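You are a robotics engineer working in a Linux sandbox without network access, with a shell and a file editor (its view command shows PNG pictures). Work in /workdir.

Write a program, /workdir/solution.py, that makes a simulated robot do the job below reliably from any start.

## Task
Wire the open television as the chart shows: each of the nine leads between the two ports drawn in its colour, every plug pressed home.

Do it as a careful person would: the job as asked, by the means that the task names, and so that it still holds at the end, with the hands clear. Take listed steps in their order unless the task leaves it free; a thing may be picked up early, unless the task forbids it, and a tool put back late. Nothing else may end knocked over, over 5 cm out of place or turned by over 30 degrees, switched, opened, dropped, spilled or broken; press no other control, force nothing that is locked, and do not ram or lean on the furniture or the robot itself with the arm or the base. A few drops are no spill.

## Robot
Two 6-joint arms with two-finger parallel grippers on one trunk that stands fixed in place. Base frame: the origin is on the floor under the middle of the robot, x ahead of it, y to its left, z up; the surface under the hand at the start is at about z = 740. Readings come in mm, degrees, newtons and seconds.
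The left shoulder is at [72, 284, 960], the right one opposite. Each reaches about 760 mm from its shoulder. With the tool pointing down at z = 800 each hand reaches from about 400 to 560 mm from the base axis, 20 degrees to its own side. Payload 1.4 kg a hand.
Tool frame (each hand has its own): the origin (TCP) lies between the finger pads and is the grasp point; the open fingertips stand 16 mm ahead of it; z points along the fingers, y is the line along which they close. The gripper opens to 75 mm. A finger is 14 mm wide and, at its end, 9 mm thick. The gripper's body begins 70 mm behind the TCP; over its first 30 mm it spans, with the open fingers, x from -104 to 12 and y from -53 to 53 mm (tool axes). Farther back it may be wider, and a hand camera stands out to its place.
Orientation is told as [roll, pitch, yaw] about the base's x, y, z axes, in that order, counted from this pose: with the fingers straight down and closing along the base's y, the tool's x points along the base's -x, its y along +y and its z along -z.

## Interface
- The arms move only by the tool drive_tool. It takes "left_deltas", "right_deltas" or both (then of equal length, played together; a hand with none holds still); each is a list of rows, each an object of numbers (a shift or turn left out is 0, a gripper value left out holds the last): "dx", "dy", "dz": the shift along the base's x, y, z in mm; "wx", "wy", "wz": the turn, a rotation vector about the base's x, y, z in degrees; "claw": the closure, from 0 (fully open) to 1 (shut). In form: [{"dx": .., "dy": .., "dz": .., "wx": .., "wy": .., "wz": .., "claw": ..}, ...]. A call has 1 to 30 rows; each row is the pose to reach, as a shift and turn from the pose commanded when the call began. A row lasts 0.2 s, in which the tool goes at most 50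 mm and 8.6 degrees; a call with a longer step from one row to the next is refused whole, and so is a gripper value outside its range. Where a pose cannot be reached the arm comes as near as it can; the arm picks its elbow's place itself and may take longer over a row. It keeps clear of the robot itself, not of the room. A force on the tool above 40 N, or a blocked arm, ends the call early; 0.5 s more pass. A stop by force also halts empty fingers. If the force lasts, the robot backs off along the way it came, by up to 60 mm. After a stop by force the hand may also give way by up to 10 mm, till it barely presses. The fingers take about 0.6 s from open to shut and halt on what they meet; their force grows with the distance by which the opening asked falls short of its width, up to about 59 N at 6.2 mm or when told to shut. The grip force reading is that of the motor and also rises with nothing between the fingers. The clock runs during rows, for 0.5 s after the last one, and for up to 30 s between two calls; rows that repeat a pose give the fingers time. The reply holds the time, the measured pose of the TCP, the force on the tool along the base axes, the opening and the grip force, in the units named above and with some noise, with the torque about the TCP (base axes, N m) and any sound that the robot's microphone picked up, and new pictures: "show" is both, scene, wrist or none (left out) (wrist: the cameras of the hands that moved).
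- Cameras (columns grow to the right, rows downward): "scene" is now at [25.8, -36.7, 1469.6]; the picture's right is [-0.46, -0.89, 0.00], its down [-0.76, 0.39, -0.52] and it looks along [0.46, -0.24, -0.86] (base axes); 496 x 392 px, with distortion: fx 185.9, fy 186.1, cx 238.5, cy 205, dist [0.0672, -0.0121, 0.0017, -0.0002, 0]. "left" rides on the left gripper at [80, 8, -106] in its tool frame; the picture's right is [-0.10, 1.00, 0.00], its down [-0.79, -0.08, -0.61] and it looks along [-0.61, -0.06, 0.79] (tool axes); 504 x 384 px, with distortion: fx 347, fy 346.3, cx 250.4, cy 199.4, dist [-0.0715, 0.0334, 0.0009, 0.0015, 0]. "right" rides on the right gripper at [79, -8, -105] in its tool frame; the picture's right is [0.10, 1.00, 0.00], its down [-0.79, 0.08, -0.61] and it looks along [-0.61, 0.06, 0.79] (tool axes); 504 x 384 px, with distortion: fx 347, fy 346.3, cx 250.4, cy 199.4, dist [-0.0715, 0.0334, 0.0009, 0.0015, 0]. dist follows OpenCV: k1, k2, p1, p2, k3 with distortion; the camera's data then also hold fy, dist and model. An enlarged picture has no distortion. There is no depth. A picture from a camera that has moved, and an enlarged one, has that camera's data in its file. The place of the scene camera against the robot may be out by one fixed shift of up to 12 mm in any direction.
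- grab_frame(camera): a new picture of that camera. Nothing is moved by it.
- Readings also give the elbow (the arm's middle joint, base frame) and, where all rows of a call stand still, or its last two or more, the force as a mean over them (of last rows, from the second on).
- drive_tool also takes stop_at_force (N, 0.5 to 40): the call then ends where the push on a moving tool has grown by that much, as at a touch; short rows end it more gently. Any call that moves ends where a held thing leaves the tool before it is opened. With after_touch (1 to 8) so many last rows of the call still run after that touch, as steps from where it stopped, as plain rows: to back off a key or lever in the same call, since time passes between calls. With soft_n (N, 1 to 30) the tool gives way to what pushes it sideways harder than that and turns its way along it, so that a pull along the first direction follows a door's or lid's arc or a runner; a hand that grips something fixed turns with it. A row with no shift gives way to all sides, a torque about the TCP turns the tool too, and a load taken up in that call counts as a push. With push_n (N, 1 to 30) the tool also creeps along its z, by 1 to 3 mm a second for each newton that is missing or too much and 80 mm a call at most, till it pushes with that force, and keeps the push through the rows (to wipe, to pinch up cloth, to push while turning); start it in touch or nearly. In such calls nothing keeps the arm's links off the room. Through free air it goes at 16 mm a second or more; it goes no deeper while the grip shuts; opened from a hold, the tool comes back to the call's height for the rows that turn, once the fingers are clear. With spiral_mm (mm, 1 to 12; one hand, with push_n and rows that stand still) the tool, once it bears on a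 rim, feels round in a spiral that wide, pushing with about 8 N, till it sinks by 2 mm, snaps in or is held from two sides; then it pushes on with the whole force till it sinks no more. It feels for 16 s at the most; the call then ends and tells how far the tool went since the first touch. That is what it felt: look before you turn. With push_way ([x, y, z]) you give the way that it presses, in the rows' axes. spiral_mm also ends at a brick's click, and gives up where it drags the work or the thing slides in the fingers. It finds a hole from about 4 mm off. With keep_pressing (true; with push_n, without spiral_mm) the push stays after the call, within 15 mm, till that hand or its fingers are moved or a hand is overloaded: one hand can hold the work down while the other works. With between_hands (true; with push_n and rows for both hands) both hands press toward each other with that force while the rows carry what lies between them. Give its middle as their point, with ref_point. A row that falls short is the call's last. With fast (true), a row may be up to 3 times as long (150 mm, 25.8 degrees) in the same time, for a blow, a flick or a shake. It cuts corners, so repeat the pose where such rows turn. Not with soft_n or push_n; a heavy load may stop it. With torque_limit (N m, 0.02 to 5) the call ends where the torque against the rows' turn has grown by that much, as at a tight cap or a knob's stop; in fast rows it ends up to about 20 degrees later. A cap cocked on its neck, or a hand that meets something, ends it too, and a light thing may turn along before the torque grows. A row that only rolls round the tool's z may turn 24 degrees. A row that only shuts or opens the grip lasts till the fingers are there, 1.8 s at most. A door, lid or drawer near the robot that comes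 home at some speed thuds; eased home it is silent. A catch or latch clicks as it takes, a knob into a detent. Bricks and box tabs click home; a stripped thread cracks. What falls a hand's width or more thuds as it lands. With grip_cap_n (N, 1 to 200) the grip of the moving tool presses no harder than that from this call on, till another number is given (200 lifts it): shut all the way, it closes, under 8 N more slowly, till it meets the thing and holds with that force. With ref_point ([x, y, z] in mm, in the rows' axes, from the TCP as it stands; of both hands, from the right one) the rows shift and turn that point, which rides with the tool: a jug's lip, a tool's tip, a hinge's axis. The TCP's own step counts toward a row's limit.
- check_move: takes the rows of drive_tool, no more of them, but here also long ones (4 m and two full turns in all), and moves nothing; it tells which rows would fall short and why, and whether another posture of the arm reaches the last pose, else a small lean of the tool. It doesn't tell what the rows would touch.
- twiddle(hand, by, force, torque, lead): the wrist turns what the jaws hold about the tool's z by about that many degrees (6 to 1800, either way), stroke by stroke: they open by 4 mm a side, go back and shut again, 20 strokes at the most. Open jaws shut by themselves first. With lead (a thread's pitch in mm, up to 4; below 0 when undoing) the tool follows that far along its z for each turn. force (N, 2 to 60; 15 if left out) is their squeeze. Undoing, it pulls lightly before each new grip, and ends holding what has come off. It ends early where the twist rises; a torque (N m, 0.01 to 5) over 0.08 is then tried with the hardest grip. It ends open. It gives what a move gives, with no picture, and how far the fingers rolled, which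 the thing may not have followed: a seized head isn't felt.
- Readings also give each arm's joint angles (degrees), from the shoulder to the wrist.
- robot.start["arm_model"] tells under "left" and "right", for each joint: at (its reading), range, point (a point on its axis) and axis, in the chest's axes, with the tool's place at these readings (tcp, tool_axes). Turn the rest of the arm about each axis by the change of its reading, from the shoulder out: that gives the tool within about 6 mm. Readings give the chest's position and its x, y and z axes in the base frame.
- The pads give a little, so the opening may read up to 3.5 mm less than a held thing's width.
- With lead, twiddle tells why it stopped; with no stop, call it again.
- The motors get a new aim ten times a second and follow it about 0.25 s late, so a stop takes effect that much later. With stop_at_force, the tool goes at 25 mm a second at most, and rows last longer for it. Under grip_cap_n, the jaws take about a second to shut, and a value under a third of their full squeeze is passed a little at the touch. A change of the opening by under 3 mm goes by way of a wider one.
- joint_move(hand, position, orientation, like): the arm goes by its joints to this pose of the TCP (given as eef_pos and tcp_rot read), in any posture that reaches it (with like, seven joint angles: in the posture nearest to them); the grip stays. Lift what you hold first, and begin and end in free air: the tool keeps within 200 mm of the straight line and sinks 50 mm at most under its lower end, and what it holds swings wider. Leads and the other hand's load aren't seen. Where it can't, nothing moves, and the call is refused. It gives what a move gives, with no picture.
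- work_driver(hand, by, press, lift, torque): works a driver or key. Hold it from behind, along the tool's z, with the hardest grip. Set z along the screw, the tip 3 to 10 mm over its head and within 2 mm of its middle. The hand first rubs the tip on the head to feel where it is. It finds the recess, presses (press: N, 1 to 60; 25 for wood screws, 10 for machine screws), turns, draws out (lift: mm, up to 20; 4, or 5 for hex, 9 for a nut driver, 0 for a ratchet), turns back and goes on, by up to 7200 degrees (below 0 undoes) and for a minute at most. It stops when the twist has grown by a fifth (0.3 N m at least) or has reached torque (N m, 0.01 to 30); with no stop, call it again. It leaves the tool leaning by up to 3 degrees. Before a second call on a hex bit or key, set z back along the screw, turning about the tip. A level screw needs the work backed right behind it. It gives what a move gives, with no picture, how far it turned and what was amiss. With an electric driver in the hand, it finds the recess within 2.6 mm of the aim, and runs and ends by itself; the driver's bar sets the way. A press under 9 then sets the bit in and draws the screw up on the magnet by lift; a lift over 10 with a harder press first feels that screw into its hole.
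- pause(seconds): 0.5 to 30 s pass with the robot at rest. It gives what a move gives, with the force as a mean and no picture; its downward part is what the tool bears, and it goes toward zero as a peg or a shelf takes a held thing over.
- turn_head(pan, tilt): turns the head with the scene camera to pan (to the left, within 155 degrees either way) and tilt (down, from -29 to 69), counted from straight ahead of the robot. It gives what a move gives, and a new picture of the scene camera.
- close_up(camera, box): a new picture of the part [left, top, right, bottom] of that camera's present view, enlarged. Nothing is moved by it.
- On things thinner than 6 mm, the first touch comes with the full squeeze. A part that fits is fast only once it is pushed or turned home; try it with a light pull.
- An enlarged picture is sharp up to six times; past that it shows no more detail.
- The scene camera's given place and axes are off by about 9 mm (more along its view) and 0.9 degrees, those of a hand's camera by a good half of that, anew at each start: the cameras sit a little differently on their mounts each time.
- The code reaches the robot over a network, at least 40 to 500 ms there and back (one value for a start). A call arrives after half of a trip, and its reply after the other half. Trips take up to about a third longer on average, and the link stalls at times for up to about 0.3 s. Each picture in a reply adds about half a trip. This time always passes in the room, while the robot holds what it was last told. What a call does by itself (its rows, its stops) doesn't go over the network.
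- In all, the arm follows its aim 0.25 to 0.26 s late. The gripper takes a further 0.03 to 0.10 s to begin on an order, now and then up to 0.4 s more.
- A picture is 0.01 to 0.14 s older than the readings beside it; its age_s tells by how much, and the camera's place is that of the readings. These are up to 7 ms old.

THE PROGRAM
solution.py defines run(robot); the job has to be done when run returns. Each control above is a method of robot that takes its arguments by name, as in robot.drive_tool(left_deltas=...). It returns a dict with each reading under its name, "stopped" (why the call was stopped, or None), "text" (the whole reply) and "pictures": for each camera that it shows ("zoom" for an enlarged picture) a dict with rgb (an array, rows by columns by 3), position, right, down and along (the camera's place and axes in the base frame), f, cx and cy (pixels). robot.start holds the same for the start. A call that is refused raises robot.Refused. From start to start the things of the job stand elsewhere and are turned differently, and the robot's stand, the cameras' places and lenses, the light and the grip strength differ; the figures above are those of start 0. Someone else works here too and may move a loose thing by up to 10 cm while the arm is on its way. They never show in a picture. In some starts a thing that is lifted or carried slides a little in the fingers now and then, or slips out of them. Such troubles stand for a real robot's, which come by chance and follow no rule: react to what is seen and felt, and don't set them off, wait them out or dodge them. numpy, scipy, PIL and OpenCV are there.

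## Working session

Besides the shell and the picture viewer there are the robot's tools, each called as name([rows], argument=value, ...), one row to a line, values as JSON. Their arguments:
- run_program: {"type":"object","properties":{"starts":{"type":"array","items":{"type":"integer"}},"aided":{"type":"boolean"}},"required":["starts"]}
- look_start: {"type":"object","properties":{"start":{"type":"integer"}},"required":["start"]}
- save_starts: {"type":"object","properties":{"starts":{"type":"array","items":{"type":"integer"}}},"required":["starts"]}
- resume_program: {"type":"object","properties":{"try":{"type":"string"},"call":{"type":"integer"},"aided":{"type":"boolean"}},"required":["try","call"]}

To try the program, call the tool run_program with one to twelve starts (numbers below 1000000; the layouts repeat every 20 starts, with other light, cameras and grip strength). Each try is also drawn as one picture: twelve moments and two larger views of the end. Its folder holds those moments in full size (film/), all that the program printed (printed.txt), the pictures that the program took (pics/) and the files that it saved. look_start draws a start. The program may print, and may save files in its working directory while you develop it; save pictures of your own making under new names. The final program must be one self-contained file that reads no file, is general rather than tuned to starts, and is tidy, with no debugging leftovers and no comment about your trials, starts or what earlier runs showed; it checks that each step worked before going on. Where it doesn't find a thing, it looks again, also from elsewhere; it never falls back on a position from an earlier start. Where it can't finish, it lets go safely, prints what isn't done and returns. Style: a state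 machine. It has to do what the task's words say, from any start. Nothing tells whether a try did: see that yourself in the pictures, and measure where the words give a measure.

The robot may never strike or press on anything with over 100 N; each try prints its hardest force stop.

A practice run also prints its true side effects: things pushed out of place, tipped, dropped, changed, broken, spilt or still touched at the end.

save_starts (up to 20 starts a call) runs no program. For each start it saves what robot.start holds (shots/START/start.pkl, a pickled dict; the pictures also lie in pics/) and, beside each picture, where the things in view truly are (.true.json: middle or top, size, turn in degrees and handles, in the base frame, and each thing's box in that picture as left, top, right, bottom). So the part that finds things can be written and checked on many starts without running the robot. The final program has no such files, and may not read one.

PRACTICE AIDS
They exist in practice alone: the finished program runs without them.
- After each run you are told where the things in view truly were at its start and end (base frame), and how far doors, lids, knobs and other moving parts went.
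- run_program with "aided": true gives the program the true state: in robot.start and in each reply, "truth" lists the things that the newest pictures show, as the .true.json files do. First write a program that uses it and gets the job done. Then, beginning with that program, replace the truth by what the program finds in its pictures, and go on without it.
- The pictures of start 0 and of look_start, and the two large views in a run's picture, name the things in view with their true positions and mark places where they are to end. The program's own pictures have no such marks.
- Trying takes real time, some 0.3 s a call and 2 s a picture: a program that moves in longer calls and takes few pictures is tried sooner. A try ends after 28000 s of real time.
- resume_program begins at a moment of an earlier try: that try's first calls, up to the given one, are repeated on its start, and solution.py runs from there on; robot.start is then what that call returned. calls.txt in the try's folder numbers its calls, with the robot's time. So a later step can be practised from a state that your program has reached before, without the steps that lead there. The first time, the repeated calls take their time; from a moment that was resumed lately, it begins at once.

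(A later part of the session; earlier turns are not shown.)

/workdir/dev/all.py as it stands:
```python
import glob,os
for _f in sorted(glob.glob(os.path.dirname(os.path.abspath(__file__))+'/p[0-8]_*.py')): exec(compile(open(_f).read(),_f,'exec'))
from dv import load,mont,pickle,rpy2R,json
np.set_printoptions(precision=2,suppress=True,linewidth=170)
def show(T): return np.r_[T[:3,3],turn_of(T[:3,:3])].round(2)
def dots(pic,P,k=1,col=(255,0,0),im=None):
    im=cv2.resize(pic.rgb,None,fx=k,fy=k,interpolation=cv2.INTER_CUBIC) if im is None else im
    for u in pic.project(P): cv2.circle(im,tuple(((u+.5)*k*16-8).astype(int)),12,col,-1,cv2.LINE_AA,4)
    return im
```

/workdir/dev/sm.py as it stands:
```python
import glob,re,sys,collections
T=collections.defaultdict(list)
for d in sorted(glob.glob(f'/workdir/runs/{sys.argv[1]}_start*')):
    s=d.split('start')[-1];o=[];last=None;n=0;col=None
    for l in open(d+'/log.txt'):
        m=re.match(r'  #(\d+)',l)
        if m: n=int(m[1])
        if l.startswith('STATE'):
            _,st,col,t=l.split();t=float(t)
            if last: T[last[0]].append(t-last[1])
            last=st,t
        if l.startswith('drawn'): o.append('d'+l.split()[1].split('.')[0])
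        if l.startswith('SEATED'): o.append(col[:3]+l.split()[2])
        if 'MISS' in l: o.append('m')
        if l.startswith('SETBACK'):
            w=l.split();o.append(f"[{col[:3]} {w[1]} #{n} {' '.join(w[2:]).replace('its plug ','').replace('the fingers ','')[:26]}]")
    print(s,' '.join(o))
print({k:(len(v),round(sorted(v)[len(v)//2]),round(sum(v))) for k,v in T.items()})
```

```bash
cd /workdir/dev; python sm.py 058 2>&1 | cut -c1-400; for s in 100 102 103 104 105 107 109 111 112 113 117 119; do echo == $s; grep -E "hanging|aside|truth standing|^base" ../runs/058_start$s/log.txt | cut -c1-220; done
```

```text
100 d0 d30 d45 [bro take #87 doesn't stand upright] [bro take #97 doesn't stand upright] [bro take #128 doesn't stand upright] [bro take #161 doesn't stand upright] [bro take #191 doesn't stand upright] [bro take #226 isn't where it should be] [bro take #259 doesn't stand upright] [bro take #292 doesn't stand upright]
102 d0 d27 d42 [pin find #38 it isn't to be seen] [pin find #38 it isn't to be seen] [pin find #38 it isn't to be seen] [whi find #38 it isn't to be seen] [whi find #38 it isn't to be seen] [whi find #38 it isn't to be seen] [pin find #38 it isn't to be seen] [pin find #38 it isn't to be seen] [pin find #38 it isn't to be seen] [whi find #38 it isn't to be seen] [whi find #38 it isn't to be seen] 
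103 d0 d28 d54 [whi take #88 isn't where it should be] [whi take #98 isn't where it should be] m whi10 [whi hand_over #177 missed its plug] m whi9 m ora8 ora11
104 d0 d37 [bro take #80 doesn't stand upright] [bro take #90 doesn't stand upright] [bro take #119 doesn't stand upright] m m [bro insert #191 didn't go in] [bro take #222 doesn't stand upright] [bro take #251 isn't where it should be] [bro take #282 isn't where it should be] [bro take #313 isn't where it should be]
105 d0 d29 d40 m blu13 blu16 [red take #203 isn't where it should be] [red take #213 isn't where it should be] [red take #248 isn't where it should be] [red take #281 isn't where it should be] [red take #314 isn't where it should be] [red take #345 doesn't stand upright]
107 d0 d37 bro3 bro7 gre0 m gre4
109 d0 d29 d39 [bro take #100 isn't where it should be] [bro take #119 isn't where it should be] [bro take #148 isn't where it should be] [bro take #177 doesn't stand upright] [bro take #206 isn't where it should be] [bro take #235 isn't where it should be] [bro take #264 isn't where it should be] [bro take #293 isn't where it should be]
111 d0 d32 d46 [bro take #96 doesn't stand upright] [bro take #106 doesn't stand upright] [bro take #136 doesn't stand upright] [bro take #171 isn't where it should be] [bro take #202 doesn't stand upright] [bro take #237 isn't where it should be] [bro take #268 doesn't stand upright] [bro take #306 isn't where it should be]
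112 d0 d36 m red2 m red6 m m [yel insert #248 didn't go in] [yel take #286 isn't where it should be] [yel take #324 a move was stopped (stoppe]
113 d0 d24 d37 m pin14 pin17 [whi find #165 it isn't to be seen] [whi find #165 it isn't to be seen] [whi find #165 it isn't to be seen] [whi find #165 it isn't to be seen] [whi find #165 it isn't to be seen] [whi find #165 it isn't to be seen] [whi find #165 it isn't to be seen]
117 d0 d26 d41 [bro take #89 isn't where it should be] [bro take #110 missed its plug] [bro take #145 doesn't stand upright] [bro take #174 doesn't stand upright] [bro take #203 doesn't stand upright] [bro take #232 doesn't stand upright] [bro take #261 doesn't stand upright] [bro take #301 missed its plug]
119 d0 d34 d48 m bro3 bro7 m gre0 gre4
{'survey': (12, 10, 124), 'check_reach': (12, 0, 0), 'draw_tray': (33, 47, 1097), 'choose': (46, 12, 512), 'find': (42, 22, 590), 'pick': (21, 38, 777), 'stand': (57, 22, 1294), 'take': (63, 15, 1287), 'recover': (73, 5, 261), 'resume': (47, 9, 349), 'give_up': (6, 14, 69), 'carry': (14, 10, 142), 'insert': (20, 35, 746), 'hand_over': (10, 28, 288), 'carry_on': (9, 13, 113)}
== 100
base [267.5 -22.6 775.4  -0.7  -1.1   0.6] mounts 0.92 0.92 ['brown', 'green']
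  hanging 76 [  95.5 -108.    24.4] 1.0 [([323.0, -90.0, 822.0], -163.0, 1), ([336.0, -156.0, 999.0], -179.0, 59)]
   aside -16.0
  truth standing [([303.0, -90.0, 782.0], -166.0, 15), ([325.0, -242.0, 862.0], -179.0, 58)]
  hanging 117 [  82.  -108.    25.1] 1.0 [([324.0, -94.0, 821.0], -163.0, 1), ([335.0, -154.0, 1000.0], -179.0, 60)]
   aside -17.5
  truth standing [([300.0, -93.0, 782.0], -165.0, 20), ([323.0, -242.0, 863.0], -179.0, 58)]
  hanging 150 [ 101.5 -108.    25.3] 1.0 [([326.0, -95.0, 822.0], -163.0, 2), ([338.0, -154.0, 1001.0], -179.0, 59)]
   aside -19.0
  truth standing [([299.0, -95.0, 781.0], -165.0, 25), ([325.0, -242.0, 863.0], -180.0, 62)]
  hanging 181 [  82. -108.   26.] 1.0 [([326.0, -97.0, 822.0], -163.0, 3), ([337.0, -155.0, 1001.0], -179.0, 59)]
   aside -17.5
  truth standing [([299.0, -96.0, 782.0], -164.0, 24), ([325.0, -241.0, 864.0], -179.0, 58)]
  hanging 215 [ 67.  -75.   25.3] 1.0 [([325.0, -99.0, 824.0], -161.0, 2), ([337.0, -156.0, 1003.0], -179.0, 57)]
   aside -18.25
  truth standing [([297.0, -96.0, 782.0], -163.0, 21), ([324.0, -242.0, 864.0], -179.0, 56)]
  hanging 246 [  86.5 -108.    25.7] 1.0 [([326.0, -99.0, 821.0], -162.0, 3), ([338.0, -155.0, 1001.0], -179.0, 59)]
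   aside -17.5
  truth standing [([300.0, -97.0, 781.0], -164.0, 27), ([324.0, -240.0, 863.0], -179.0, 58)]
  hanging 279 [  80.5 -108.    25.7] 1.0 [([324.0, -100.0, 825.0], -161.0, 3), ([336.0, -157.0, 1002.0], -179.0, 55)]
   aside -16.0
  truth standing [([301.0, -98.0, 782.0], -163.0, 20), ([325.0, -244.0, 863.0], -179.0, 53)]
  hanging 346 [ 59.5 -49.5  25.3] 1.0 [([325.0, -93.0, 822.0], -167.0, 0), ([334.0, -156.0, 1000.0], -179.0, 60)]
   aside -7.0
  truth standing [([314.0, -91.0, 782.0], -169.0, 17), ([330.0, -243.0, 863.0], -179.0, 58)]
== 102
base [309.  -24.5 780.8  -0.5  -0.5   4.6] mounts 0.88 0.98 ['pink', 'white']
== 103
base [258.9  34.6 789.7  -0.3   0.3  -0.9] mounts 1.0 0.98 ['white', 'orange']
  hanging 77 [ 32.5 -22.   32.4] 0.92 [([326.0, 5.0, 826.0], -156.0, 1), ([343.0, -55.0, 1003.0], -176.0, 58)]
   aside -4.0
  truth standing [([317.0, 8.0, 789.0], -159.0, 22), ([329.0, -143.0, 864.0], 179.0, 57)]
  hanging 116 [ 70.  -28.   31.1] 0.97 [([329.0, 1.0, 826.0], -156.0, 2), ([345.0, -57.0, 1004.0], -176.0, 58)]
   aside 11.75
  truth standing [([331.0, 4.0, 788.0], -158.0, 25), ([340.0, -144.0, 866.0], 179.0, 57)]
  hanging 264 [ 79.  -66.   25.4] 0.94 []
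   aside -0.25
  truth standing []
== 104
base [236.2 -41.7 790.9  -0.2   0.1   1.3] mounts 0.98 0.98 ['brown', 'green']
  hanging 69 [ 16.  -88.5  25.2] 1.0 [([302.0, -109.0, 820.0], -170.0, 1), ([308.0, -176.0, 998.0], -180.0, 60)]
   aside 38.0
  truth standing [([328.0, -113.0, 788.0], -171.0, 27), ([329.0, -259.0, 863.0], -179.0, 57)]
  hanging 108 [ 16.  -88.5  25.8] 1.0 [([301.0, -118.0, 821.0], -169.0, 16), ([306.0, -176.0, 998.0], -179.0, 60)]
   aside 38.0
  truth standing [([328.0, -118.0, 786.0], -170.0, 48), ([327.0, -257.0, 862.0], -179.0, 57)]
  hanging 139 [ 16.  -88.5  25.7] 1.0 [([299.0, -118.0, 821.0], -168.0, 17), ([306.0, -174.0, 999.0], -179.0, 60)]
   aside 38.0
  truth standing [([317.0, -116.0, 784.0], -165.0, 50), ([325.0, -256.0, 864.0], -179.0, 57)]
  hanging 211 [ 16.  -60.   25.2] 1.0 [([304.0, -118.0, 844.0], -154.0, 61), ([310.0, -178.0, 1000.0], -179.0, 58)]
   aside 38.0
  truth standing [([329.0, -128.0, 783.0], -162.0, 81), ([329.0, -261.0, 865.0], -179.0, 56)]
  hanging 240 [ 16. -63.  26.] 1.0 [([305.0, -120.0, 851.0], -155.0, 65), ([311.0, -176.0, 1003.0], -179.0, 53)]
   aside 3.5
  truth standing [([301.0, -160.0, 769.0], -165.0, 90), ([309.0, -258.0, 867.0], -179.0, 50)]
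  hanging 271 [ 20.5 -57.   25.9] 0.99 [([301.0, -125.0, 837.0], -157.0, 66), ([307.0, -175.0, 999.0], -180.0, 66)]
   aside 38.0
  truth standing [([333.0, -142.0, 785.0], -165.0, 90), ([326.0, -256.0, 863.0], -180.0, 63)]
  hanging 302 [ 16.  -61.5  25.6] 1.0 [([303.0, -123.0, 844.0], -155.0, 66), ([309.0, -174.0, 1001.0], -179.0, 59)]
   aside 38.0
  truth standing [([331.0, -158.0, 769.0], -157.0, 90), ([329.0, -255.0, 865.0], -179.0, 57)]
  hanging 357 [ 64.  -37.5  24.4] 1.0 [([302.0, -107.0, 822.0], -172.0, 1), ([307.0, -174.0, 998.0], -179.0, 58)]
   aside -4.0
  truth standing [([292.0, -108.0, 782.0], -173.0, 19), ([302.0, -256.0, 862.0], -178.0, 55)]
== 105
base [282.9   2.3 797.1   0.5   0.6   7.4] mounts 1.0 0.91 ['blue', 'red']
  hanging 70 [ 67.  -64.5  25.9] 1.0 [([364.0, -52.0, 821.0], -155.0, 0), ([383.0, -114.0, 999.0], -173.0, 60)]
   aside 12.5
  truth standing [([366.0, -49.0, 782.0], -158.0, 17), ([395.0, -200.0, 858.0], -173.0, 59)]
  hanging 188 [  85.  -105.    25.3] 0.77 []
   aside -8.5
  truth standing []
  hanging 237 [ 64.  -72.   25.2] 0.97 []
   aside 14.0
  truth standing []
  hanging 268 [ 64.  -76.5  25.6] 0.94 []
   aside 13.25
  truth standing []
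  hanging 303 [ 64.  -75.   25.4] 0.95 []
   aside 14.0
  truth standing []
  hanging 334 [ 64.  -76.5  26. ] 0.93 []
   aside 14.0
  truth standing []
  hanging 365 [ 65.5 -78.   24. ] 0.94 []
   aside 12.5
  truth standing []
== 107
base [260.6 -56.6 777.3  -0.4  -0.9   9. ] mounts 0.98 1.0 ['brown', 'green']
  hanging 57 [  61.  -108.    25.5] 1.0 [([326.0, -116.0, 820.0], -158.0, 0), ([344.0, -179.0, 997.0], -171.0, 60)]
   aside 6.5
  truth standing [([326.0, -114.0, 782.0], -160.0, 17), ([358.0, -265.0, 857.0], -171.0, 59)]
  hanging 168 [ 61.  -45.   24.3] 1.0 [([327.0, -114.0, 820.0], -158.0, 1), ([346.0, -179.0, 995.0], -171.0, 57)]
   aside 2.0
  truth standing [([324.0, -113.0, 782.0], -160.0, 15), ([355.0, -265.0, 855.0], -171.0, 56)]
== 109
base [210.  -20.1 783.5  -0.3  -0.5   1.7] mounts 0.88 0.92 ['brown', 'green']
  hanging 77 [ 80.5 -99.   25.1] 1.0 [([273.0, -83.0, 822.0], -163.0, 1), ([285.0, -147.0, 998.0], -178.0, 58)]
   aside -8.5
  truth standing [([261.0, -81.0, 782.0], -166.0, 18), ([277.0, -232.0, 859.0], -178.0, 57)]
  hanging 137 [  80.5 -108.    26. ] 1.0 [([283.0, -145.0, 855.0], -50.0, 13), ([289.0, -149.0, 1000.0], -178.0, 58)]
   aside -11.5
  truth standing [([263.0, -201.0, 753.0], -19.0, 57), ([277.0, -234.0, 860.0], -177.0, 57)]
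  hanging 166 [  79.  -108.    25.2] 1.0 [([281.0, -145.0, 858.0], -49.0, 13), ([286.0, -149.0, 1002.0], -178.0, 54)]
   aside -10.0
  truth standing [([264.0, -203.0, 753.0], -26.0, 52), ([276.0, -235.0, 864.0], -178.0, 53)]
  hanging 195 [  88.  -106.5   24.5] 1.0 [([282.0, -144.0, 855.0], -51.0, 13), ([288.0, -148.0, 1000.0], -178.0, 60)]
   aside -10.0
  truth standing [([261.0, -203.0, 753.0], -27.0, 51), ([277.0, -232.0, 863.0], -178.0, 59)]
  hanging 224 [  80.5 -108.    25.4] 1.0 [([282.0, -143.0, 859.0], -48.0, 13), ([286.0, -147.0, 1002.0], -178.0, 54)]
   aside -14.5
  truth standing [([257.0, -202.0, 753.0], -39.0, 49), ([273.0, -231.0, 862.0], -178.0, 52)]
  hanging 253 [  98.5 -100.5   26.1] 1.0 [([282.0, -145.0, 856.0], -51.0, 13), ([288.0, -149.0, 1002.0], -178.0, 59)]
   aside -11.5
  truth standing [([261.0, -204.0, 753.0], -23.0, 54), ([278.0, -236.0, 861.0], -178.0, 58)]
  hanging 282 [ 80.5 -45.   24.3] 1.0 [([279.0, -141.0, 860.0], -46.0, 13), ([284.0, -146.0, 999.0], -178.0, 46)]
   aside -11.5
  truth standing [([258.0, -203.0, 753.0], -42.0, 50), ([270.0, -232.0, 861.0], -177.0, 44)]
== 111
base [304.6 -51.8 782.7  -0.5  -0.   -0.2] mounts 0.96 0.96 ['brown', 'purple']
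  hanging 85 [116.5 -93.   25. ] 0.96 [([368.0, -119.0, 821.0], -164.0, 1), ([379.0, -183.0, 999.0], -180.0, 60)]
   aside -22.0
  truth standing [([346.0, -118.0, 782.0], -167.0, 18), ([363.0, -270.0, 858.0], -180.0, 59)]
  hanging 126 [ 89.5 -88.5  25.2] 0.98 [([372.0, -122.0, 821.0], -164.0, 1), ([383.0, -183.0, 999.0], -180.0, 59)]
   aside -15.25
  truth standing [([350.0, -119.0, 782.0], -166.0, 19), ([366.0, -271.0, 859.0], -180.0, 58)]
  hanging 156 [  73.  -108.    25.5] 1.0 [([372.0, -123.0, 822.0], -163.0, 1), ([383.0, -183.0, 1000.0], -180.0, 56)]
   aside -11.5
  truth standing [([354.0, -122.0, 782.0], -165.0, 21), ([367.0, -271.0, 859.0], -179.0, 56)]
  hanging 191 [ 70.  -79.5  26.2] 0.99 [([375.0, -127.0, 817.0], -163.0, 11), ([386.0, -182.0, 999.0], -179.0, 65)]
   aside -11.5
  truth standing [([355.0, -126.0, 780.0], -165.0, 40), ([371.0, -270.0, 860.0], -179.0, 64)]
  hanging 222 [ 68.5 -78.   25.6] 1.0 [([373.0, -127.0, 818.0], -164.0, 12), ([382.0, -182.0, 999.0], -180.0, 63)]
   aside 8.0
  truth standing [([371.0, -125.0, 780.0], -165.0, 40), ([381.0, -270.0, 859.0], -180.0, 62)]
  hanging 257 [ 65.5 -75.   25.3] 1.0 [([371.0, -126.0, 821.0], -162.0, 13), ([381.0, -183.0, 999.0], -180.0, 57)]
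   aside -11.5
  truth standing [([353.0, -125.0, 781.0], -164.0, 36), ([368.0, -270.0, 859.0], -180.0, 56)]
  hanging 288 [ 70.  -81.   25.6] 1.0 [([375.0, -129.0, 816.0], -163.0, 13), ([386.0, -183.0, 999.0], -179.0, 65)]
   aside 6.5
  truth standing [([372.0, -129.0, 780.0], -165.0, 43), ([382.0, -272.0, 859.0], -179.0, 64)]
  hanging 348 [ 65.5 -67.5  24.6] 1.0 []
   aside -5.5
  truth standing []
== 112
base [288.1  38.9 785.5   0.   -0.5   1.1] mounts 0.91 0.98 ['red', 'yellow']
  hanging 55 [ 77.5 -66.   26.1] 1.0 []
   aside -8.5
  truth standing []
  hanging 194 [  76.  -108.    26.4] 1.0 [([351.0, -35.0, 824.0], -170.0, 1), ([360.0, -102.0, 1000.0], -178.0, 57)]
   aside -5.5
  truth standing [([341.0, -35.0, 782.0], -171.0, 20), ([354.0, -180.0, 864.0], -178.0, 53)]
  hanging 270 [ 73.  -66.   25.5] 1.0 [([358.0, -40.0, 835.0], -158.0, 43), ([363.0, -101.0, 999.0], -179.0, 59)]
   aside -5.5
  truth standing [([348.0, -50.0, 779.0], -162.0, 58), ([355.0, -180.0, 865.0], -178.0, 56)]
  hanging 304 [  80.5 -108.    24.5] 1.0 [([358.0, -43.0, 838.0], -157.0, 46), ([363.0, -99.0, 1001.0], -179.0, 55)]
   aside -10.0
  truth standing [([341.0, -56.0, 779.0], -162.0, 62), ([351.0, -180.0, 867.0], -178.0, 52)]
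== 113
base [208.    6.5 773.1  -1.   -1.1  -8.2] mounts 1.0 1.0 ['pink', 'white']
  hanging 79 [ 70.  -66.   25.9] 0.99 []
   aside 3.5
  truth standing []
== 117
base [255.   10.5 793.5   0.7   0.3   4.4] mounts 0.98 0.98 ['brown', 'purple']
  hanging 73 [ 91.  -85.5  24.7] 1.0 [([332.0, -70.0, 817.0], -166.0, 1), ([345.0, -133.0, 998.0], -175.0, 66)]
   aside -13.0
  truth standing [([315.0, -70.0, 781.0], -167.0, 26), ([337.0, -217.0, 860.0], -174.0, 65)]
  hanging 131 [ 73.  -75.   25.2] 1.0 [([336.0, -75.0, 824.0], -164.0, 19), ([346.0, -132.0, 1000.0], -175.0, 59)]
   aside -17.5
  truth standing [([311.0, -74.0, 780.0], -165.0, 44), ([333.0, -215.0, 860.0], -174.0, 58)]
  hanging 163 [ 70.  -72.   25.4] 1.0 [([333.0, -73.0, 827.0], -163.0, 19), ([344.0, -130.0, 1002.0], -174.0, 56)]
   aside -16.0
  truth standing [([311.0, -74.0, 780.0], -165.0, 42), ([333.0, -214.0, 862.0], -174.0, 55)]
  hanging 192 [ 70.  -75.   25.3] 1.0 [([335.0, -76.0, 823.0], -164.0, 19), ([346.0, -131.0, 1000.0], -175.0, 59)]
   aside -17.5
  truth standing [([312.0, -78.0, 779.0], -165.0, 49), ([333.0, -214.0, 860.0], -174.0, 57)]
  hanging 221 [ 70.  -75.   25.3] 1.0 [([334.0, -76.0, 827.0], -163.0, 19), ([345.0, -130.0, 1002.0], -174.0, 56)]
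   aside -16.0
  truth standing [([311.0, -77.0, 780.0], -164.0, 45), ([333.0, -214.0, 863.0], -174.0, 54)]
  hanging 250 [ 71.5 -78.   25.7] 1.0 [([336.0, -79.0, 823.0], -163.0, 19), ([348.0, -132.0, 1001.0], -175.0, 59)]
   aside -19.0
  truth standing [([311.0, -80.0, 779.0], -164.0, 50), ([335.0, -215.0, 861.0], -174.0, 58)]
  hanging 279 [ 71.5 -82.5  25.7] 1.0 [([338.0, -82.0, 818.0], -163.0, 19), ([349.0, -132.0, 1000.0], -174.0, 66)]
   aside 5.0
  truth standing [([334.0, -81.0, 778.0], -164.0, 58), ([349.0, -214.0, 860.0], -174.0, 64)]
== 119
base [234.2  42.7 782.7  -0.8  -0.3   1.7] mounts 0.96 0.92 ['brown', 'green']
  hanging 79 [ 65.5 -70.5  25. ] 1.0 [([305.0, -29.0, 820.0], -164.0, 1), ([320.0, -92.0, 999.0], -178.0, 64)]
   aside 11.75
  truth standing [([313.0, -27.0, 782.0], -165.0, 16), ([325.0, -180.0, 861.0], -178.0, 60)]
  hanging 199 [ 61. -45.  25.] 1.0 [([309.0, -29.0, 821.0], -169.0, 1), ([319.0, -92.0, 999.0], -178.0, 61)]
   aside -2.5
  truth standing [([304.0, -25.0, 782.0], -170.0, 16), ([315.0, -179.0, 859.0], -177.0, 60)]
```

```bash
cd /workdir/dev; cat kv.py seg.sh lp.py | head -70; python - <<'E'
import glob,cv2,numpy as np
fs=[]
for s,n in [(100,76),(100,346),(103,77),(103,116),(104,69),(104,357),(105,70),(105,188),(107,57),(109,77),(111,85),(112,55),(112,194),(113,79),(117,73),(119,79)]:
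    im=cv2.imread(f'../runs/058_start{s}/h{n:04d}.jpg');cv2.putText(im,f'{s}:{n}',(5,20),0,.7,(0,255,255),2);fs.append(im)
cv2.imwrite('a.png',np.vstack([np.hstack(fs[i:i+4]) for i in range(0,16,4)]))
E
```

```text
# kv.py RUN s:n ... -> a.png with fit outline
import sys,glob
from all import *
def loadk(run,s,n,tag=''):
    f=[f for f in sorted(glob.glob(f"/workdir/runs/{run}_start{s}/k*{tag}*.pkl")) if int(f.split("/k")[-1][:4])<=int(n)+1][-1];k=pickle.load(open(f,"rb"))
    rgb=cv2.imdecode(k['jpg'],1)
    pic=Picture(dict(rgb=rgb,position=k['T'][:3,3],right=k['T'][:3,0],down=k['T'][:3,1],along=k['T'][:3,2],f=k['f'][0],fy=k['f'][1],cx=k['c'][0],cy=k['c'][1]))
    pic.mask=cv2.imdecode(k['mask'],0)
    lead=Lead(k['col'],[0,1]);lead.width=k['w']
    return k,pic,lead
def sheet(ims,cols=4,w=378,h=288,out='a.png'):
    S=np.zeros(((len(ims)+cols-1)//cols*h,cols*w,3),np.uint8)
    for i,(im,t) in enumerate(ims):
        im=cv2.resize(im,(w,h),interpolation=cv2.INTER_AREA);cv2.putText(im,t,(4,16),0,.5,(255,255,0),1,cv2.LINE_AA);S[i//cols*h:i//cols*h+h,i%cols*w:i%cols*w+w]=im
    cv2.imwrite(out,S[...,::-1])
def draw(pic,T,lead,col=(255,0,0),im=None):
    im=pic.rgb.copy() if im is None else im
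    uv=pic.project(apply(T,plug_edges(pic,T,lead)[:,:3]))
    for u,ok in zip(uv,pic.shows(uv)): cv2.circle(im,tuple((u*16).astype(int)),26,col if ok else (0,255,255),-1,cv2.LINE_AA,4)
    return im
if __name__=='__main__':
    ims=[]
    for a in sys.argv[2:]:
        s,n,*tag=a.split(':');k,pic,lead=loadk(sys.argv[1],s,n,*tag)
        T=k['guess'] if k['tag']=='slot' else k['P']
        ims.append((draw(pic,T,lead),f"{a} {k['tag']} {k['share']:.2f}"))
    sheet(ims)
#!/bin/bash
# seg.sh run start from to [all]
awk -v a=$3 -v b=$4 '/^  #/{n=substr($1,2)+0} n>=a&&n<=b' ../runs/$1_start$2/log.txt | { [ -n "$5" ] && cat || grep -v "^  #"; } | sed 's/true None//; s/\[ */[/g; s/ *\]/]/g;s/moved None //' | tr -s ' ' | cut -c1-${W:-140}; echo
# lp.py RUN s:call ... -> montage of the pictures taken by those calls
import sys,glob,json,re,cv2,numpy as np
def picof(run,s,n):
    d=f'/workdir/runs/{run}_start{s}';k=0
    calls=[l.split() for l in open(d+'/calls.txt') if l[0].isdigit()]
    idx=[int(c[0]) for c in calls if c[3] in('grab_frame','close_up','turn_head')]
    fs=[f for f in sorted(glob.glob(d+'/pics/*.png'),key=lambda f:int(f.split('/')[-1].split('_')[0])) if not f.split('/')[-1].startswith('000')]
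    return fs[[i for i,v in enumerate(idx) if v<=n][-1]]
if __name__=='__main__':
    ims=[]
    for a in sys.argv[2:]:
        s,n=a.split(':');f=picof(sys.argv[1],s,int(n));im=cv2.resize(cv2.imread(f),(378,288),interpolation=cv2.INTER_AREA);cv2.putText(im,a+' '+f.split('/')[-1],(4,16),0,.5,(0,255,255),1,cv2.LINE_AA);ims.append(im)
    while len(ims)%4: ims.append(0*ims[0])
    cv2.imwrite('a.png',np.vstack([np.hstack(ims[i:i+4]) for i in range(0,len(ims),4)]))
```

View /workdir/dev/a.png

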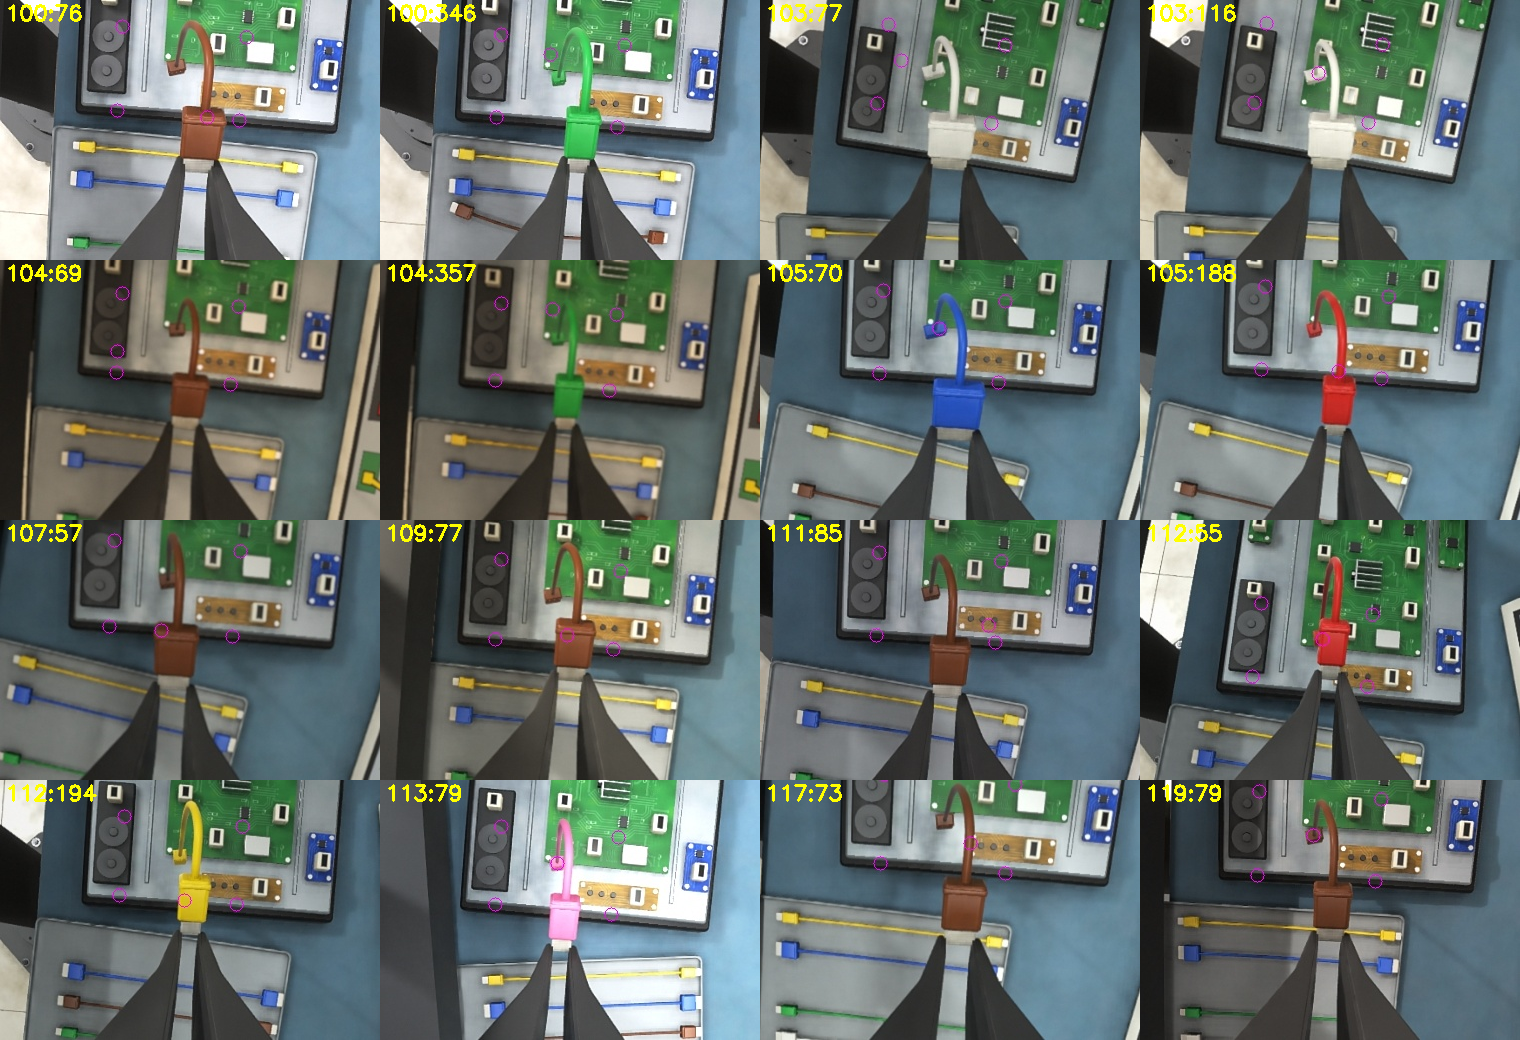

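```bash
cd /workdir/dev; grep -E "found|SETBACK|^set" ../runs/058_start102/log.txt | cut -c1-150 | sed -n '1,12p;27,50p'; echo; grep -E "found|SETBACK|^set" ../runs/058_start113/log.txt | cut -c1-150 | sed -n '28,46p'; grep -c . ../runs/058_start102/calls.txt; sed -n 36,52p ../runs/058_start102/calls.txt | cut -c1-120; python lp.py 058 102:42 102:45 102:50 102:56 113:165 113:172 113:178 113:185
```

```text
set 0 [309.  -24.5 780.8  -0.5  -0.5   4.6] 0.56
set 0 [309.  -24.5 780.9  -0.5  -0.5   4.6] 0.56
found pink 1.3 [array([   0.7,  161.8, -391.3,  -39.5,  -10. ]), array([   1. ,  -81.3, -354.2,  -39.5,  170. ])]
found brown 1.86 [array([   0.9,  -64.8, -250.7,  -39.5,  170. ]), array([   1.1,  179.8, -289.3,  -39.5,  -10. ])]
found blue 2.1 [array([   1.1,  185.8, -254.8,  -39.5,  -10. ]), array([   1.2,  -58.8, -216.2,  -39.5,  170. ])]
found red 2.18 [array([   1.2,  -91.8, -423.2,  -39.5,  170. ]), array([   1.2,  152.8, -460.3,  -39.5,  -10. ])]
found purple 2.03 [array([   1.1,  157.3, -425.8,  -39.5,  -10. ]), array([   1.1,  -85.8, -388.7,  -39.5,  170. ])]
found yellow 1.89 [array([   1.1,  191.8, -220.3,  -39.5,  -10. ]), array([   1.1,  -52.8, -181.7,  -39.5,  170. ])]
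found orange 1.51 [array([   0.6,  145.3, -493.3,  -39.5,  -10. ]), array([   0.6,  -96.3, -457.7,  -39.5,  170. ])]
found green 2.19 [array([   1.2,  -69.3, -285.2,  -39.5,  170. ]), array([   1.3,  175.3, -323.8,  -39.5,  -10. ])]
set 0 [309.  -24.5 781.   -0.5  -0.5   4.6] 0.56
found pink 1.08 [array([   0.6,  133.3, -385.3,  -39.5,  -10. ]), array([   1. , -109.8, -349.7,  -39.5,  170. ])]
found orange 1.47 [array([   0.5,  103.3, -487.3,  -39.5,  -10. ]), array([   0.7, -139.8, -453.2,  -39.5,  170. ])]
found green 2.2 [array([   1.2, -112.8, -280.7,  -39.5,  170. ]), array([   1.2,  133.3, -317.8,  -39.5,  -10. ])]
set 0 [308.9 -24.5 781.1  -0.5  -0.5   4.6] 0.56
set 0 [309.  -24.5 781.   -0.5  -0.5   4.6] 0.56
found pink 1.08 [array([   0.6,  119.8, -383.8,  -39.5,  -10. ]), array([   1.1, -123.3, -348.2,  -39.5,  170. ])]
found pink 1.09 [array([   0.6,  120. , -379.5,  -39.5,    0. ]), array([   1.1, -123.3, -348.2,  -39.5,  170. ])]
found pink 0.54 [array([  0.2, -34.5,  37.5, -39.5,  90. ]), array([   0.2,  -32.8,  190.2,  -39.5, -100. ])]
found pink 0.71 [array([   0.7,  119. , -426. ,  -39.5,  -20. ]), array([   0.8, -121.8, -348.7,  -39.5,  170. ])]
set -20 [310.1 -25.8 780.6  -0.7  -0.2   4.6] 0.61
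found pink 0.92 [array([   0.9,  117.5, -425.5,  -39.5,  -20. ]), array([   1. , -123.3, -346.7,  -39.5,  170. ])]
found pink 1.03 [array([   0.9,  117.5, -425.5,  -39.5,  -20. ]), array([   0.9, -124.8, -346.7,  -39.5,  170. ])]
found pink 0.18 [array([  0.2, -34.5,  13. , -39.5, -90. ]), array([  0.3, -28.7, 241.3, -39.5,  80. ])]
found pink 0.64 [array([   0.7, -122. , -353. ,  -39.5,  180. ]), array([   0.7,  119. , -426. ,  -39.5,  -20. ])]
set 20 [309.8 -23.6 778.7   0.4  -0.5   4.9] 0.55
found pink 1.11 [array([   0.6,  121.5, -384. ,  -39.5,    0. ]), array([   1. , -123.3, -352.7,  -39.5,  170. ])]
found pink 1.01 [array([   0.5,  116.8, -388.3,  -39.5,  -10. ]), array([   1. , -123.3, -352.7,  -39.5,  170. ])]
found pink 0.46 [array([  0.2, -27.2, 238.3, -39.5,  80. ]), array([  0.2, -33. , -20. , -39.5, -90. ])]
found pink 0.84 [array([   0.4, -121.8, -402.3,  -39.5, -170. ]), array([   0.8,  120.5, -433.5,  -39.5,  -20. ])]
SETBACK find it isn't to be seen
set 0 [308.8 -24.5 781.3  -0.5  -0.4   4.6] 0.56
set -20 [310.2 -25.8 780.2  -0.6  -0.3   4.6] 0.59
found pink 1.03 [array([   0.9,  117.5, -427. ,  -39.5,  -20. ]), array([   1. , -123.3, -348.2,  -39.5,  170. ])]
found pink 0.9 [array([   0.9,  117.5, -427. ,  -39.5,  -20. ]), array([   1. , -123.3, -348.2,  -39.5,  170. ])]
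found pink 0.49 [array([  0.2, -33. , 168. , -39.5,  90. ]), array([  0.2, -36. , -86. , -39.5, -90. ])]

found green 2.2 [array([   1.2,  253.3, -256.7,  -39.5,   10. ]), array([   1.2,    7.2, -292.3,  -39.5, -170. ])]
set 0 [207.9   6.5 773.8  -1.1  -1.1  -8.3] 0.78
set 0 [207.9   6.5 773.7  -1.1  -1.1  -8.3] 0.79
found pink 2.14 [array([   1.2,   16.2, -361.3,  -39.5, -170. ]), array([   1.2,  259.3, -325.7,  -39.5,   10. ])]
set 0 [207.9   6.5 773.7  -1.1  -1.1  -8.3] 0.78
set 0 [207.9   6.5 773.7  -1.1  -1.1  -8.3] 0.78
found white 1.13 [array([   0.8,  242.2, -306.8,  -39.5, -100. ]), array([   1.1,   11.7, -326.8,  -39.5, -170. ])]
found white 0.81 [array([   0.8,  242.2, -306.8,  -39.5, -100. ]), array([   1. ,   11.7, -326.8,  -39.5, -170. ])]
found white 0.63 [array([   0.6,  208.6,  108.9,   -7. , -110. ]), array([  0.9, 152.6, -26.9,  -7. ,  60. ])]
found white 1.4 [array([  0.9, -18.3, 247.6,  -7. , -86. ]), array([  0. , -29.4, 510.8, -39.5,  94. ])]
set -20 [207.    6.3 773.   -1.3  -0.5  -8.5] 0.86
found white 1.02 [array([   0.8,  242.2, -305.3,  -39.5, -100. ]), array([   1. ,   11.7, -325.3,  -39.5, -170. ])]
found white 0.91 [array([   0.8,  242.2, -306.8,  -39.5, -100. ]), array([   1. ,   11.7, -325.3,  -39.5, -170. ])]
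found white 0.72 [array([   0.6,   57.6,   41.1,   -7. , -150. ]), array([   0.6,  206.6,  110.1,   -7. , -120. ])]
found white 1.41 [array([  0.9, -19.5, 246.3,  -7. , -86. ]), array([  0. , -30.9, 510.8, -39.5,  94. ])]
set 20 [211.9   7.1 773.1   0.   -1.   -8.1] 0.83
found white 0.58 [array([   0.7,    7.2, -329.8,  -39.5, -170. ]), array([   0.8,  245.2, -311.3,  -39.5, -100. ])]
found white 0.48 [array([   0.7,   14.7, -328.3,  -39.5, -170. ]), array([   0.7,  245.2, -311.3,  -39.5, -100. ])]
found white 0.62 [array([   0.8,  -22. , -100. ,  -39.5,  180. ]), array([  0.9, 154.2, -27.9,  -7. ,  60. ])]
305
36 105.3 s drive_tool
37 107.5 s drive_tool
38 110.6 s drive_tool
39 111.7 s turn_head
40 112.3 s close_up
41 127.6 s turn_head
42 128.2 s close_up
43 129.5 s turn_head
44 130.1 s close_up
45 132.0 s close_up
46 134.4 s close_up
47 136.5 s close_up
48 141.8 s turn_head
49 142.5 s close_up
50 144.4 s close_up
51 146.7 s close_up
52 148.6 s close_up
```

View /workdir/dev/a.png

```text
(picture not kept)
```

```bash
cd /workdir/dev; W=200 ./seg.sh 058 112 308 330 all
```

```text
 #309 r t=608 n=20 [62.9 -244.8 77.7 30.2 29.7 -86.6] F [-0.5 0.2 1.5] w 6.5 
 truth standing [([341.0, -56.0, 779.0], -162.0, 62), ([351.0, -180.0, 867.0], -178.0, 52)]
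STATE take yellow 607.6
angle 12
 #310 l t=614 n=25 [99.3 53.5 149.5 -17.5 -17.5 -88.4] F [-2.6 1.3 -1.6] w 49.9 
sight left 20 [-4.2 -2.7 -1.6 0.2 -0.6 -0.3] 0.89
 #312 l t=616 n=8 [69.3 -36.9 72.2 -18. -18. -88.8] F [0.6 0.1 1.9] w 49.9 
sight left 0 [4.8 3.1 1.5 -0.3 0.5 0.2] 0.81
 #314 l t=620 n=11 [68.3 -38.2 63.8 -17.5 -17.4 -88.8] F [-1.7 1.3 -0.4] w 32.6 
 #315 l t=623 n=11 [70.9 -41.5 58.2 -17.4 -17.4 -88.8] F [0.6 -0.3 0.1] w 32.6 
 close 316 [58.6 -91.5 -17.7] tilt 26.57 hd -110.89 moved [-25.1 -11.4 4.1 13.9 -11.3 -37.8] sh 0.49 true 62
 wrong -5.05
 #317 l t=629 n=16 [64.2 -65.6 26.5 -32.7 -13.7 -48.8] F [-1.1 1.7 1.3] w 32.6 
 #318 l t=632 n=11 [61.9 -65.5 26.5 -32.9 -13.6 -48.7] F [-0.6 -0.3 -0.2] w 32.6 
 close 319 [60.7 -93.2 -17.7] tilt 27.53 hd -110.72 moved [-2.6 0.7 0.4 0.8 -0.5 -6.4] sh 0.59 true 62
 #320 l t=636 n=11 [63.7 -73.6 14.9 -33. -12.3 -42.2] F [0. -0.5 0.4] w 32.6 
 close 321 [62.3 -92.7 -17.7] tilt 29.26 hd -120.01 moved [-0.7 1.4 -0.5 3.2 3.5 -0.8] sh 0.4 true 63
 #322 l t=640 n=12 [67.7 -78.9 8.4 -34.6 -7.7 -42.2] F [0.4 0.7 0.4] w 32.6 
 close 323 [63.3 -92.9 -17.7] tilt 29.38 hd -121.3 moved [-0.9 0.6 -0.2 0.2 0.6 -25.1] sh 0.33 true 68
 #324 l t=642 n=1 [65.8 -81.5 13.9 -36.4 -7.3 -42.] F [0.2 -0.4 -0.1] w 0.7 stops so far: 1, the hardest at 79 N | stopped in row 1 (left hand): the force on the tool passed its limit at 79 N (the rea
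SETBACK take a move was stopped (stopped in row 1 (left hand): the force on the tool passed its limit at 79 N (the readings are from after the stop); the commanded pose is now the measured one)
STATE recover yellow 641.9
 #326 l t=648 n=1 [65.8 -81.3 13.6 -36.4 -7.2 -42.] F [-0.2 0.1 0.9] w 18.0 stops so far: 1, the hardest at 79 N
 #327 l t=651 n=9 [67.1 -64.6 146.5 -35.6 -6.6 -42.1] F [-3. 1.8 -1.8] w 18.0 stops so far: 1, the hardest at 79 N
STATE resume yellow 650.7
 #328 l t=656 n=25 [-161.8 560.9 213. 2.2 1.4 -0.1] F [1.3 1.5 0.3] w 18.0 stops so far: 1, the hardest at 79 N
 #329 r t=660 n=12 [62.2 -246.3 285.2 37.9 24.5 -82.9] F [-2.5 2.3 -1.8] w 6.5 stops so far: 1, the hardest at 79 N
STATE stand yellow 659.7
 #330 r t=662 n=6 [77.1 -159.5 246.1 29.1 28.1 -86.6] F [0.7 -0.5 1.1] w 6.5 stops so far: 1, the hardest at 79 N
```

save_starts(starts=[102,113,400,402,403,404,405,407,409,411,412,413,414,417,418,419,420,422,423,424])

```text
shots/102: start.pkl, pics/000_scene.true.json, pics/000_right.true.json, pics/000_left.true.json
shots/113: start.pkl, pics/000_scene.true.json, pics/000_right.true.json, pics/000_left.true.json
shots/400: start.pkl, pics/000_scene.true.json, pics/000_right.true.json, pics/000_left.true.json
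shots/402: start.pkl, pics/000_scene.true.json, pics/000_right.true.json, pics/000_left.true.json
shots/403: start.pkl, pics/000_scene.true.json, pics/000_right.true.json, pics/000_left.true.json
shots/404: start.pkl, pics/000_scene.true.json, pics/000_right.true.json, pics/000_left.true.json
shots/405: start.pkl, pics/000_scene.true.json, pics/000_right.true.json, pics/000_left.true.json
shots/407: start.pkl, pics/000_scene.true.json, pics/000_right.true.json, pics/000_left.true.json
shots/409: start.pkl, pics/000_scene.true.json, pics/000_right.true.json, pics/000_left.true.json
shots/411: start.pkl, pics/000_scene.true.json, pics/000_right.true.json, pics/000_left.true.json
shots/412: start.pkl, pics/000_scene.true.json, pics/000_right.true.json, pics/000_left.true.json
shots/413: start.pkl, pics/000_scene.true.json, pics/000_right.true.json, pics/000_left.true.json
shots/414: start.pkl, pics/000_scene.true.json, pics/000_right.true.json, pics/000_left.true.json
shots/417: start.pkl, pics/000_scene.true.json, pics/000_right.true.json, pics/000_left.true.json
shots/418: start.pkl, pics/000_scene.true.json, pics/000_right.true.json, pics/000_left.true.json
shots/419: start.pkl, pics/000_scene.true.json, pics/000_right.true.json, pics/000_left.true.json
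shots/420: start.pkl, pics/000_scene.true.json, pics/000_right.true.json, pics/000_left.true.json
shots/422: start.pkl, pics/000_scene.true.json, pics/000_right.true.json, pics/000_left.true.json
shots/423: start.pkl, pics/000_scene.true.json, pics/000_right.true.json, pics/000_left.true.json
shots/424: start.pkl, pics/000_scene.true.json, pics/000_right.true.json, pics/000_left.true.json
```

save_starts(starts=[425,427,429,431,432,433,434,437,438,439,440,442,443,444,445,447,449,451,452,453])

```text
shots/425: start.pkl, pics/000_scene.true.json, pics/000_right.true.json, pics/000_left.true.json
shots/427: start.pkl, pics/000_scene.true.json, pics/000_right.true.json, pics/000_left.true.json
shots/429: start.pkl, pics/000_scene.true.json, pics/000_right.true.json, pics/000_left.true.json
shots/431: start.pkl, pics/000_scene.true.json, pics/000_right.true.json, pics/000_left.true.json
shots/432: start.pkl, pics/000_scene.true.json, pics/000_right.true.json, pics/000_left.true.json
shots/433: start.pkl, pics/000_scene.true.json, pics/000_right.true.json, pics/000_left.true.json
shots/434: start.pkl, pics/000_scene.true.json, pics/000_right.true.json, pics/000_left.true.json
shots/437: start.pkl, pics/000_scene.true.json, pics/000_right.true.json, pics/000_left.true.json
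shots/438: start.pkl, pics/000_scene.true.json, pics/000_right.true.json, pics/000_left.true.json
shots/439: start.pkl, pics/000_scene.true.json, pics/000_right.true.json, pics/000_left.true.json
shots/440: start.pkl, pics/000_scene.true.json, pics/000_right.true.json, pics/000_left.true.json
shots/442: start.pkl, pics/000_scene.true.json, pics/000_right.true.json, pics/000_left.true.json
shots/443: start.pkl, pics/000_scene.true.json, pics/000_right.true.json, pics/000_left.true.json
shots/444: start.pkl, pics/000_scene.true.json, pics/000_right.true.json, pics/000_left.true.json
shots/445: start.pkl, pics/000_scene.true.json, pics/000_right.true.json, pics/000_left.true.json
shots/447: start.pkl, pics/000_scene.true.json, pics/000_right.true.json, pics/000_left.true.json
shots/449: start.pkl, pics/000_scene.true.json, pics/000_right.true.json, pics/000_left.true.json
shots/451: start.pkl, pics/000_scene.true.json, pics/000_right.true.json, pics/000_left.true.json
shots/452: start.pkl, pics/000_scene.true.json, pics/000_right.true.json, pics/000_left.true.json
shots/453: start.pkl, pics/000_scene.true.json, pics/000_right.true.json, pics/000_left.true.json
```

```bash
cd /workdir/dev; python - <<'E'
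import glob,cv2,numpy as np,os
ss=sorted(int(os.path.basename(d)) for d in glob.glob('../shots/*'));ss=[s for s in ss if s>=100];print(ss)
ims=[]
for s in ss:
    im=cv2.resize(cv2.imread(f'../shots/{s}/pics/000_right.png')[:300],(252,150),interpolation=cv2.INTER_AREA);cv2.putText(im,str(s),(3,14),0,.5,(0,255,255),1);ims.append(im)
while len(ims)%6: ims.append(0*ims[0])
cv2.imwrite('a.png',np.vstack([np.hstack(ims[i:i+6]) for i in range(0,len(ims),6)]))
E
```

```text
[102, 113, 400, 402, 403, 404, 405, 407, 409, 411, 412, 413, 414, 417, 418, 419, 420, 422, 423, 424, 425, 427, 429, 431, 432, 433, 434, 437, 438, 439, 440, 442, 443, 444, 445, 447, 449, 451, 452, 453]
```

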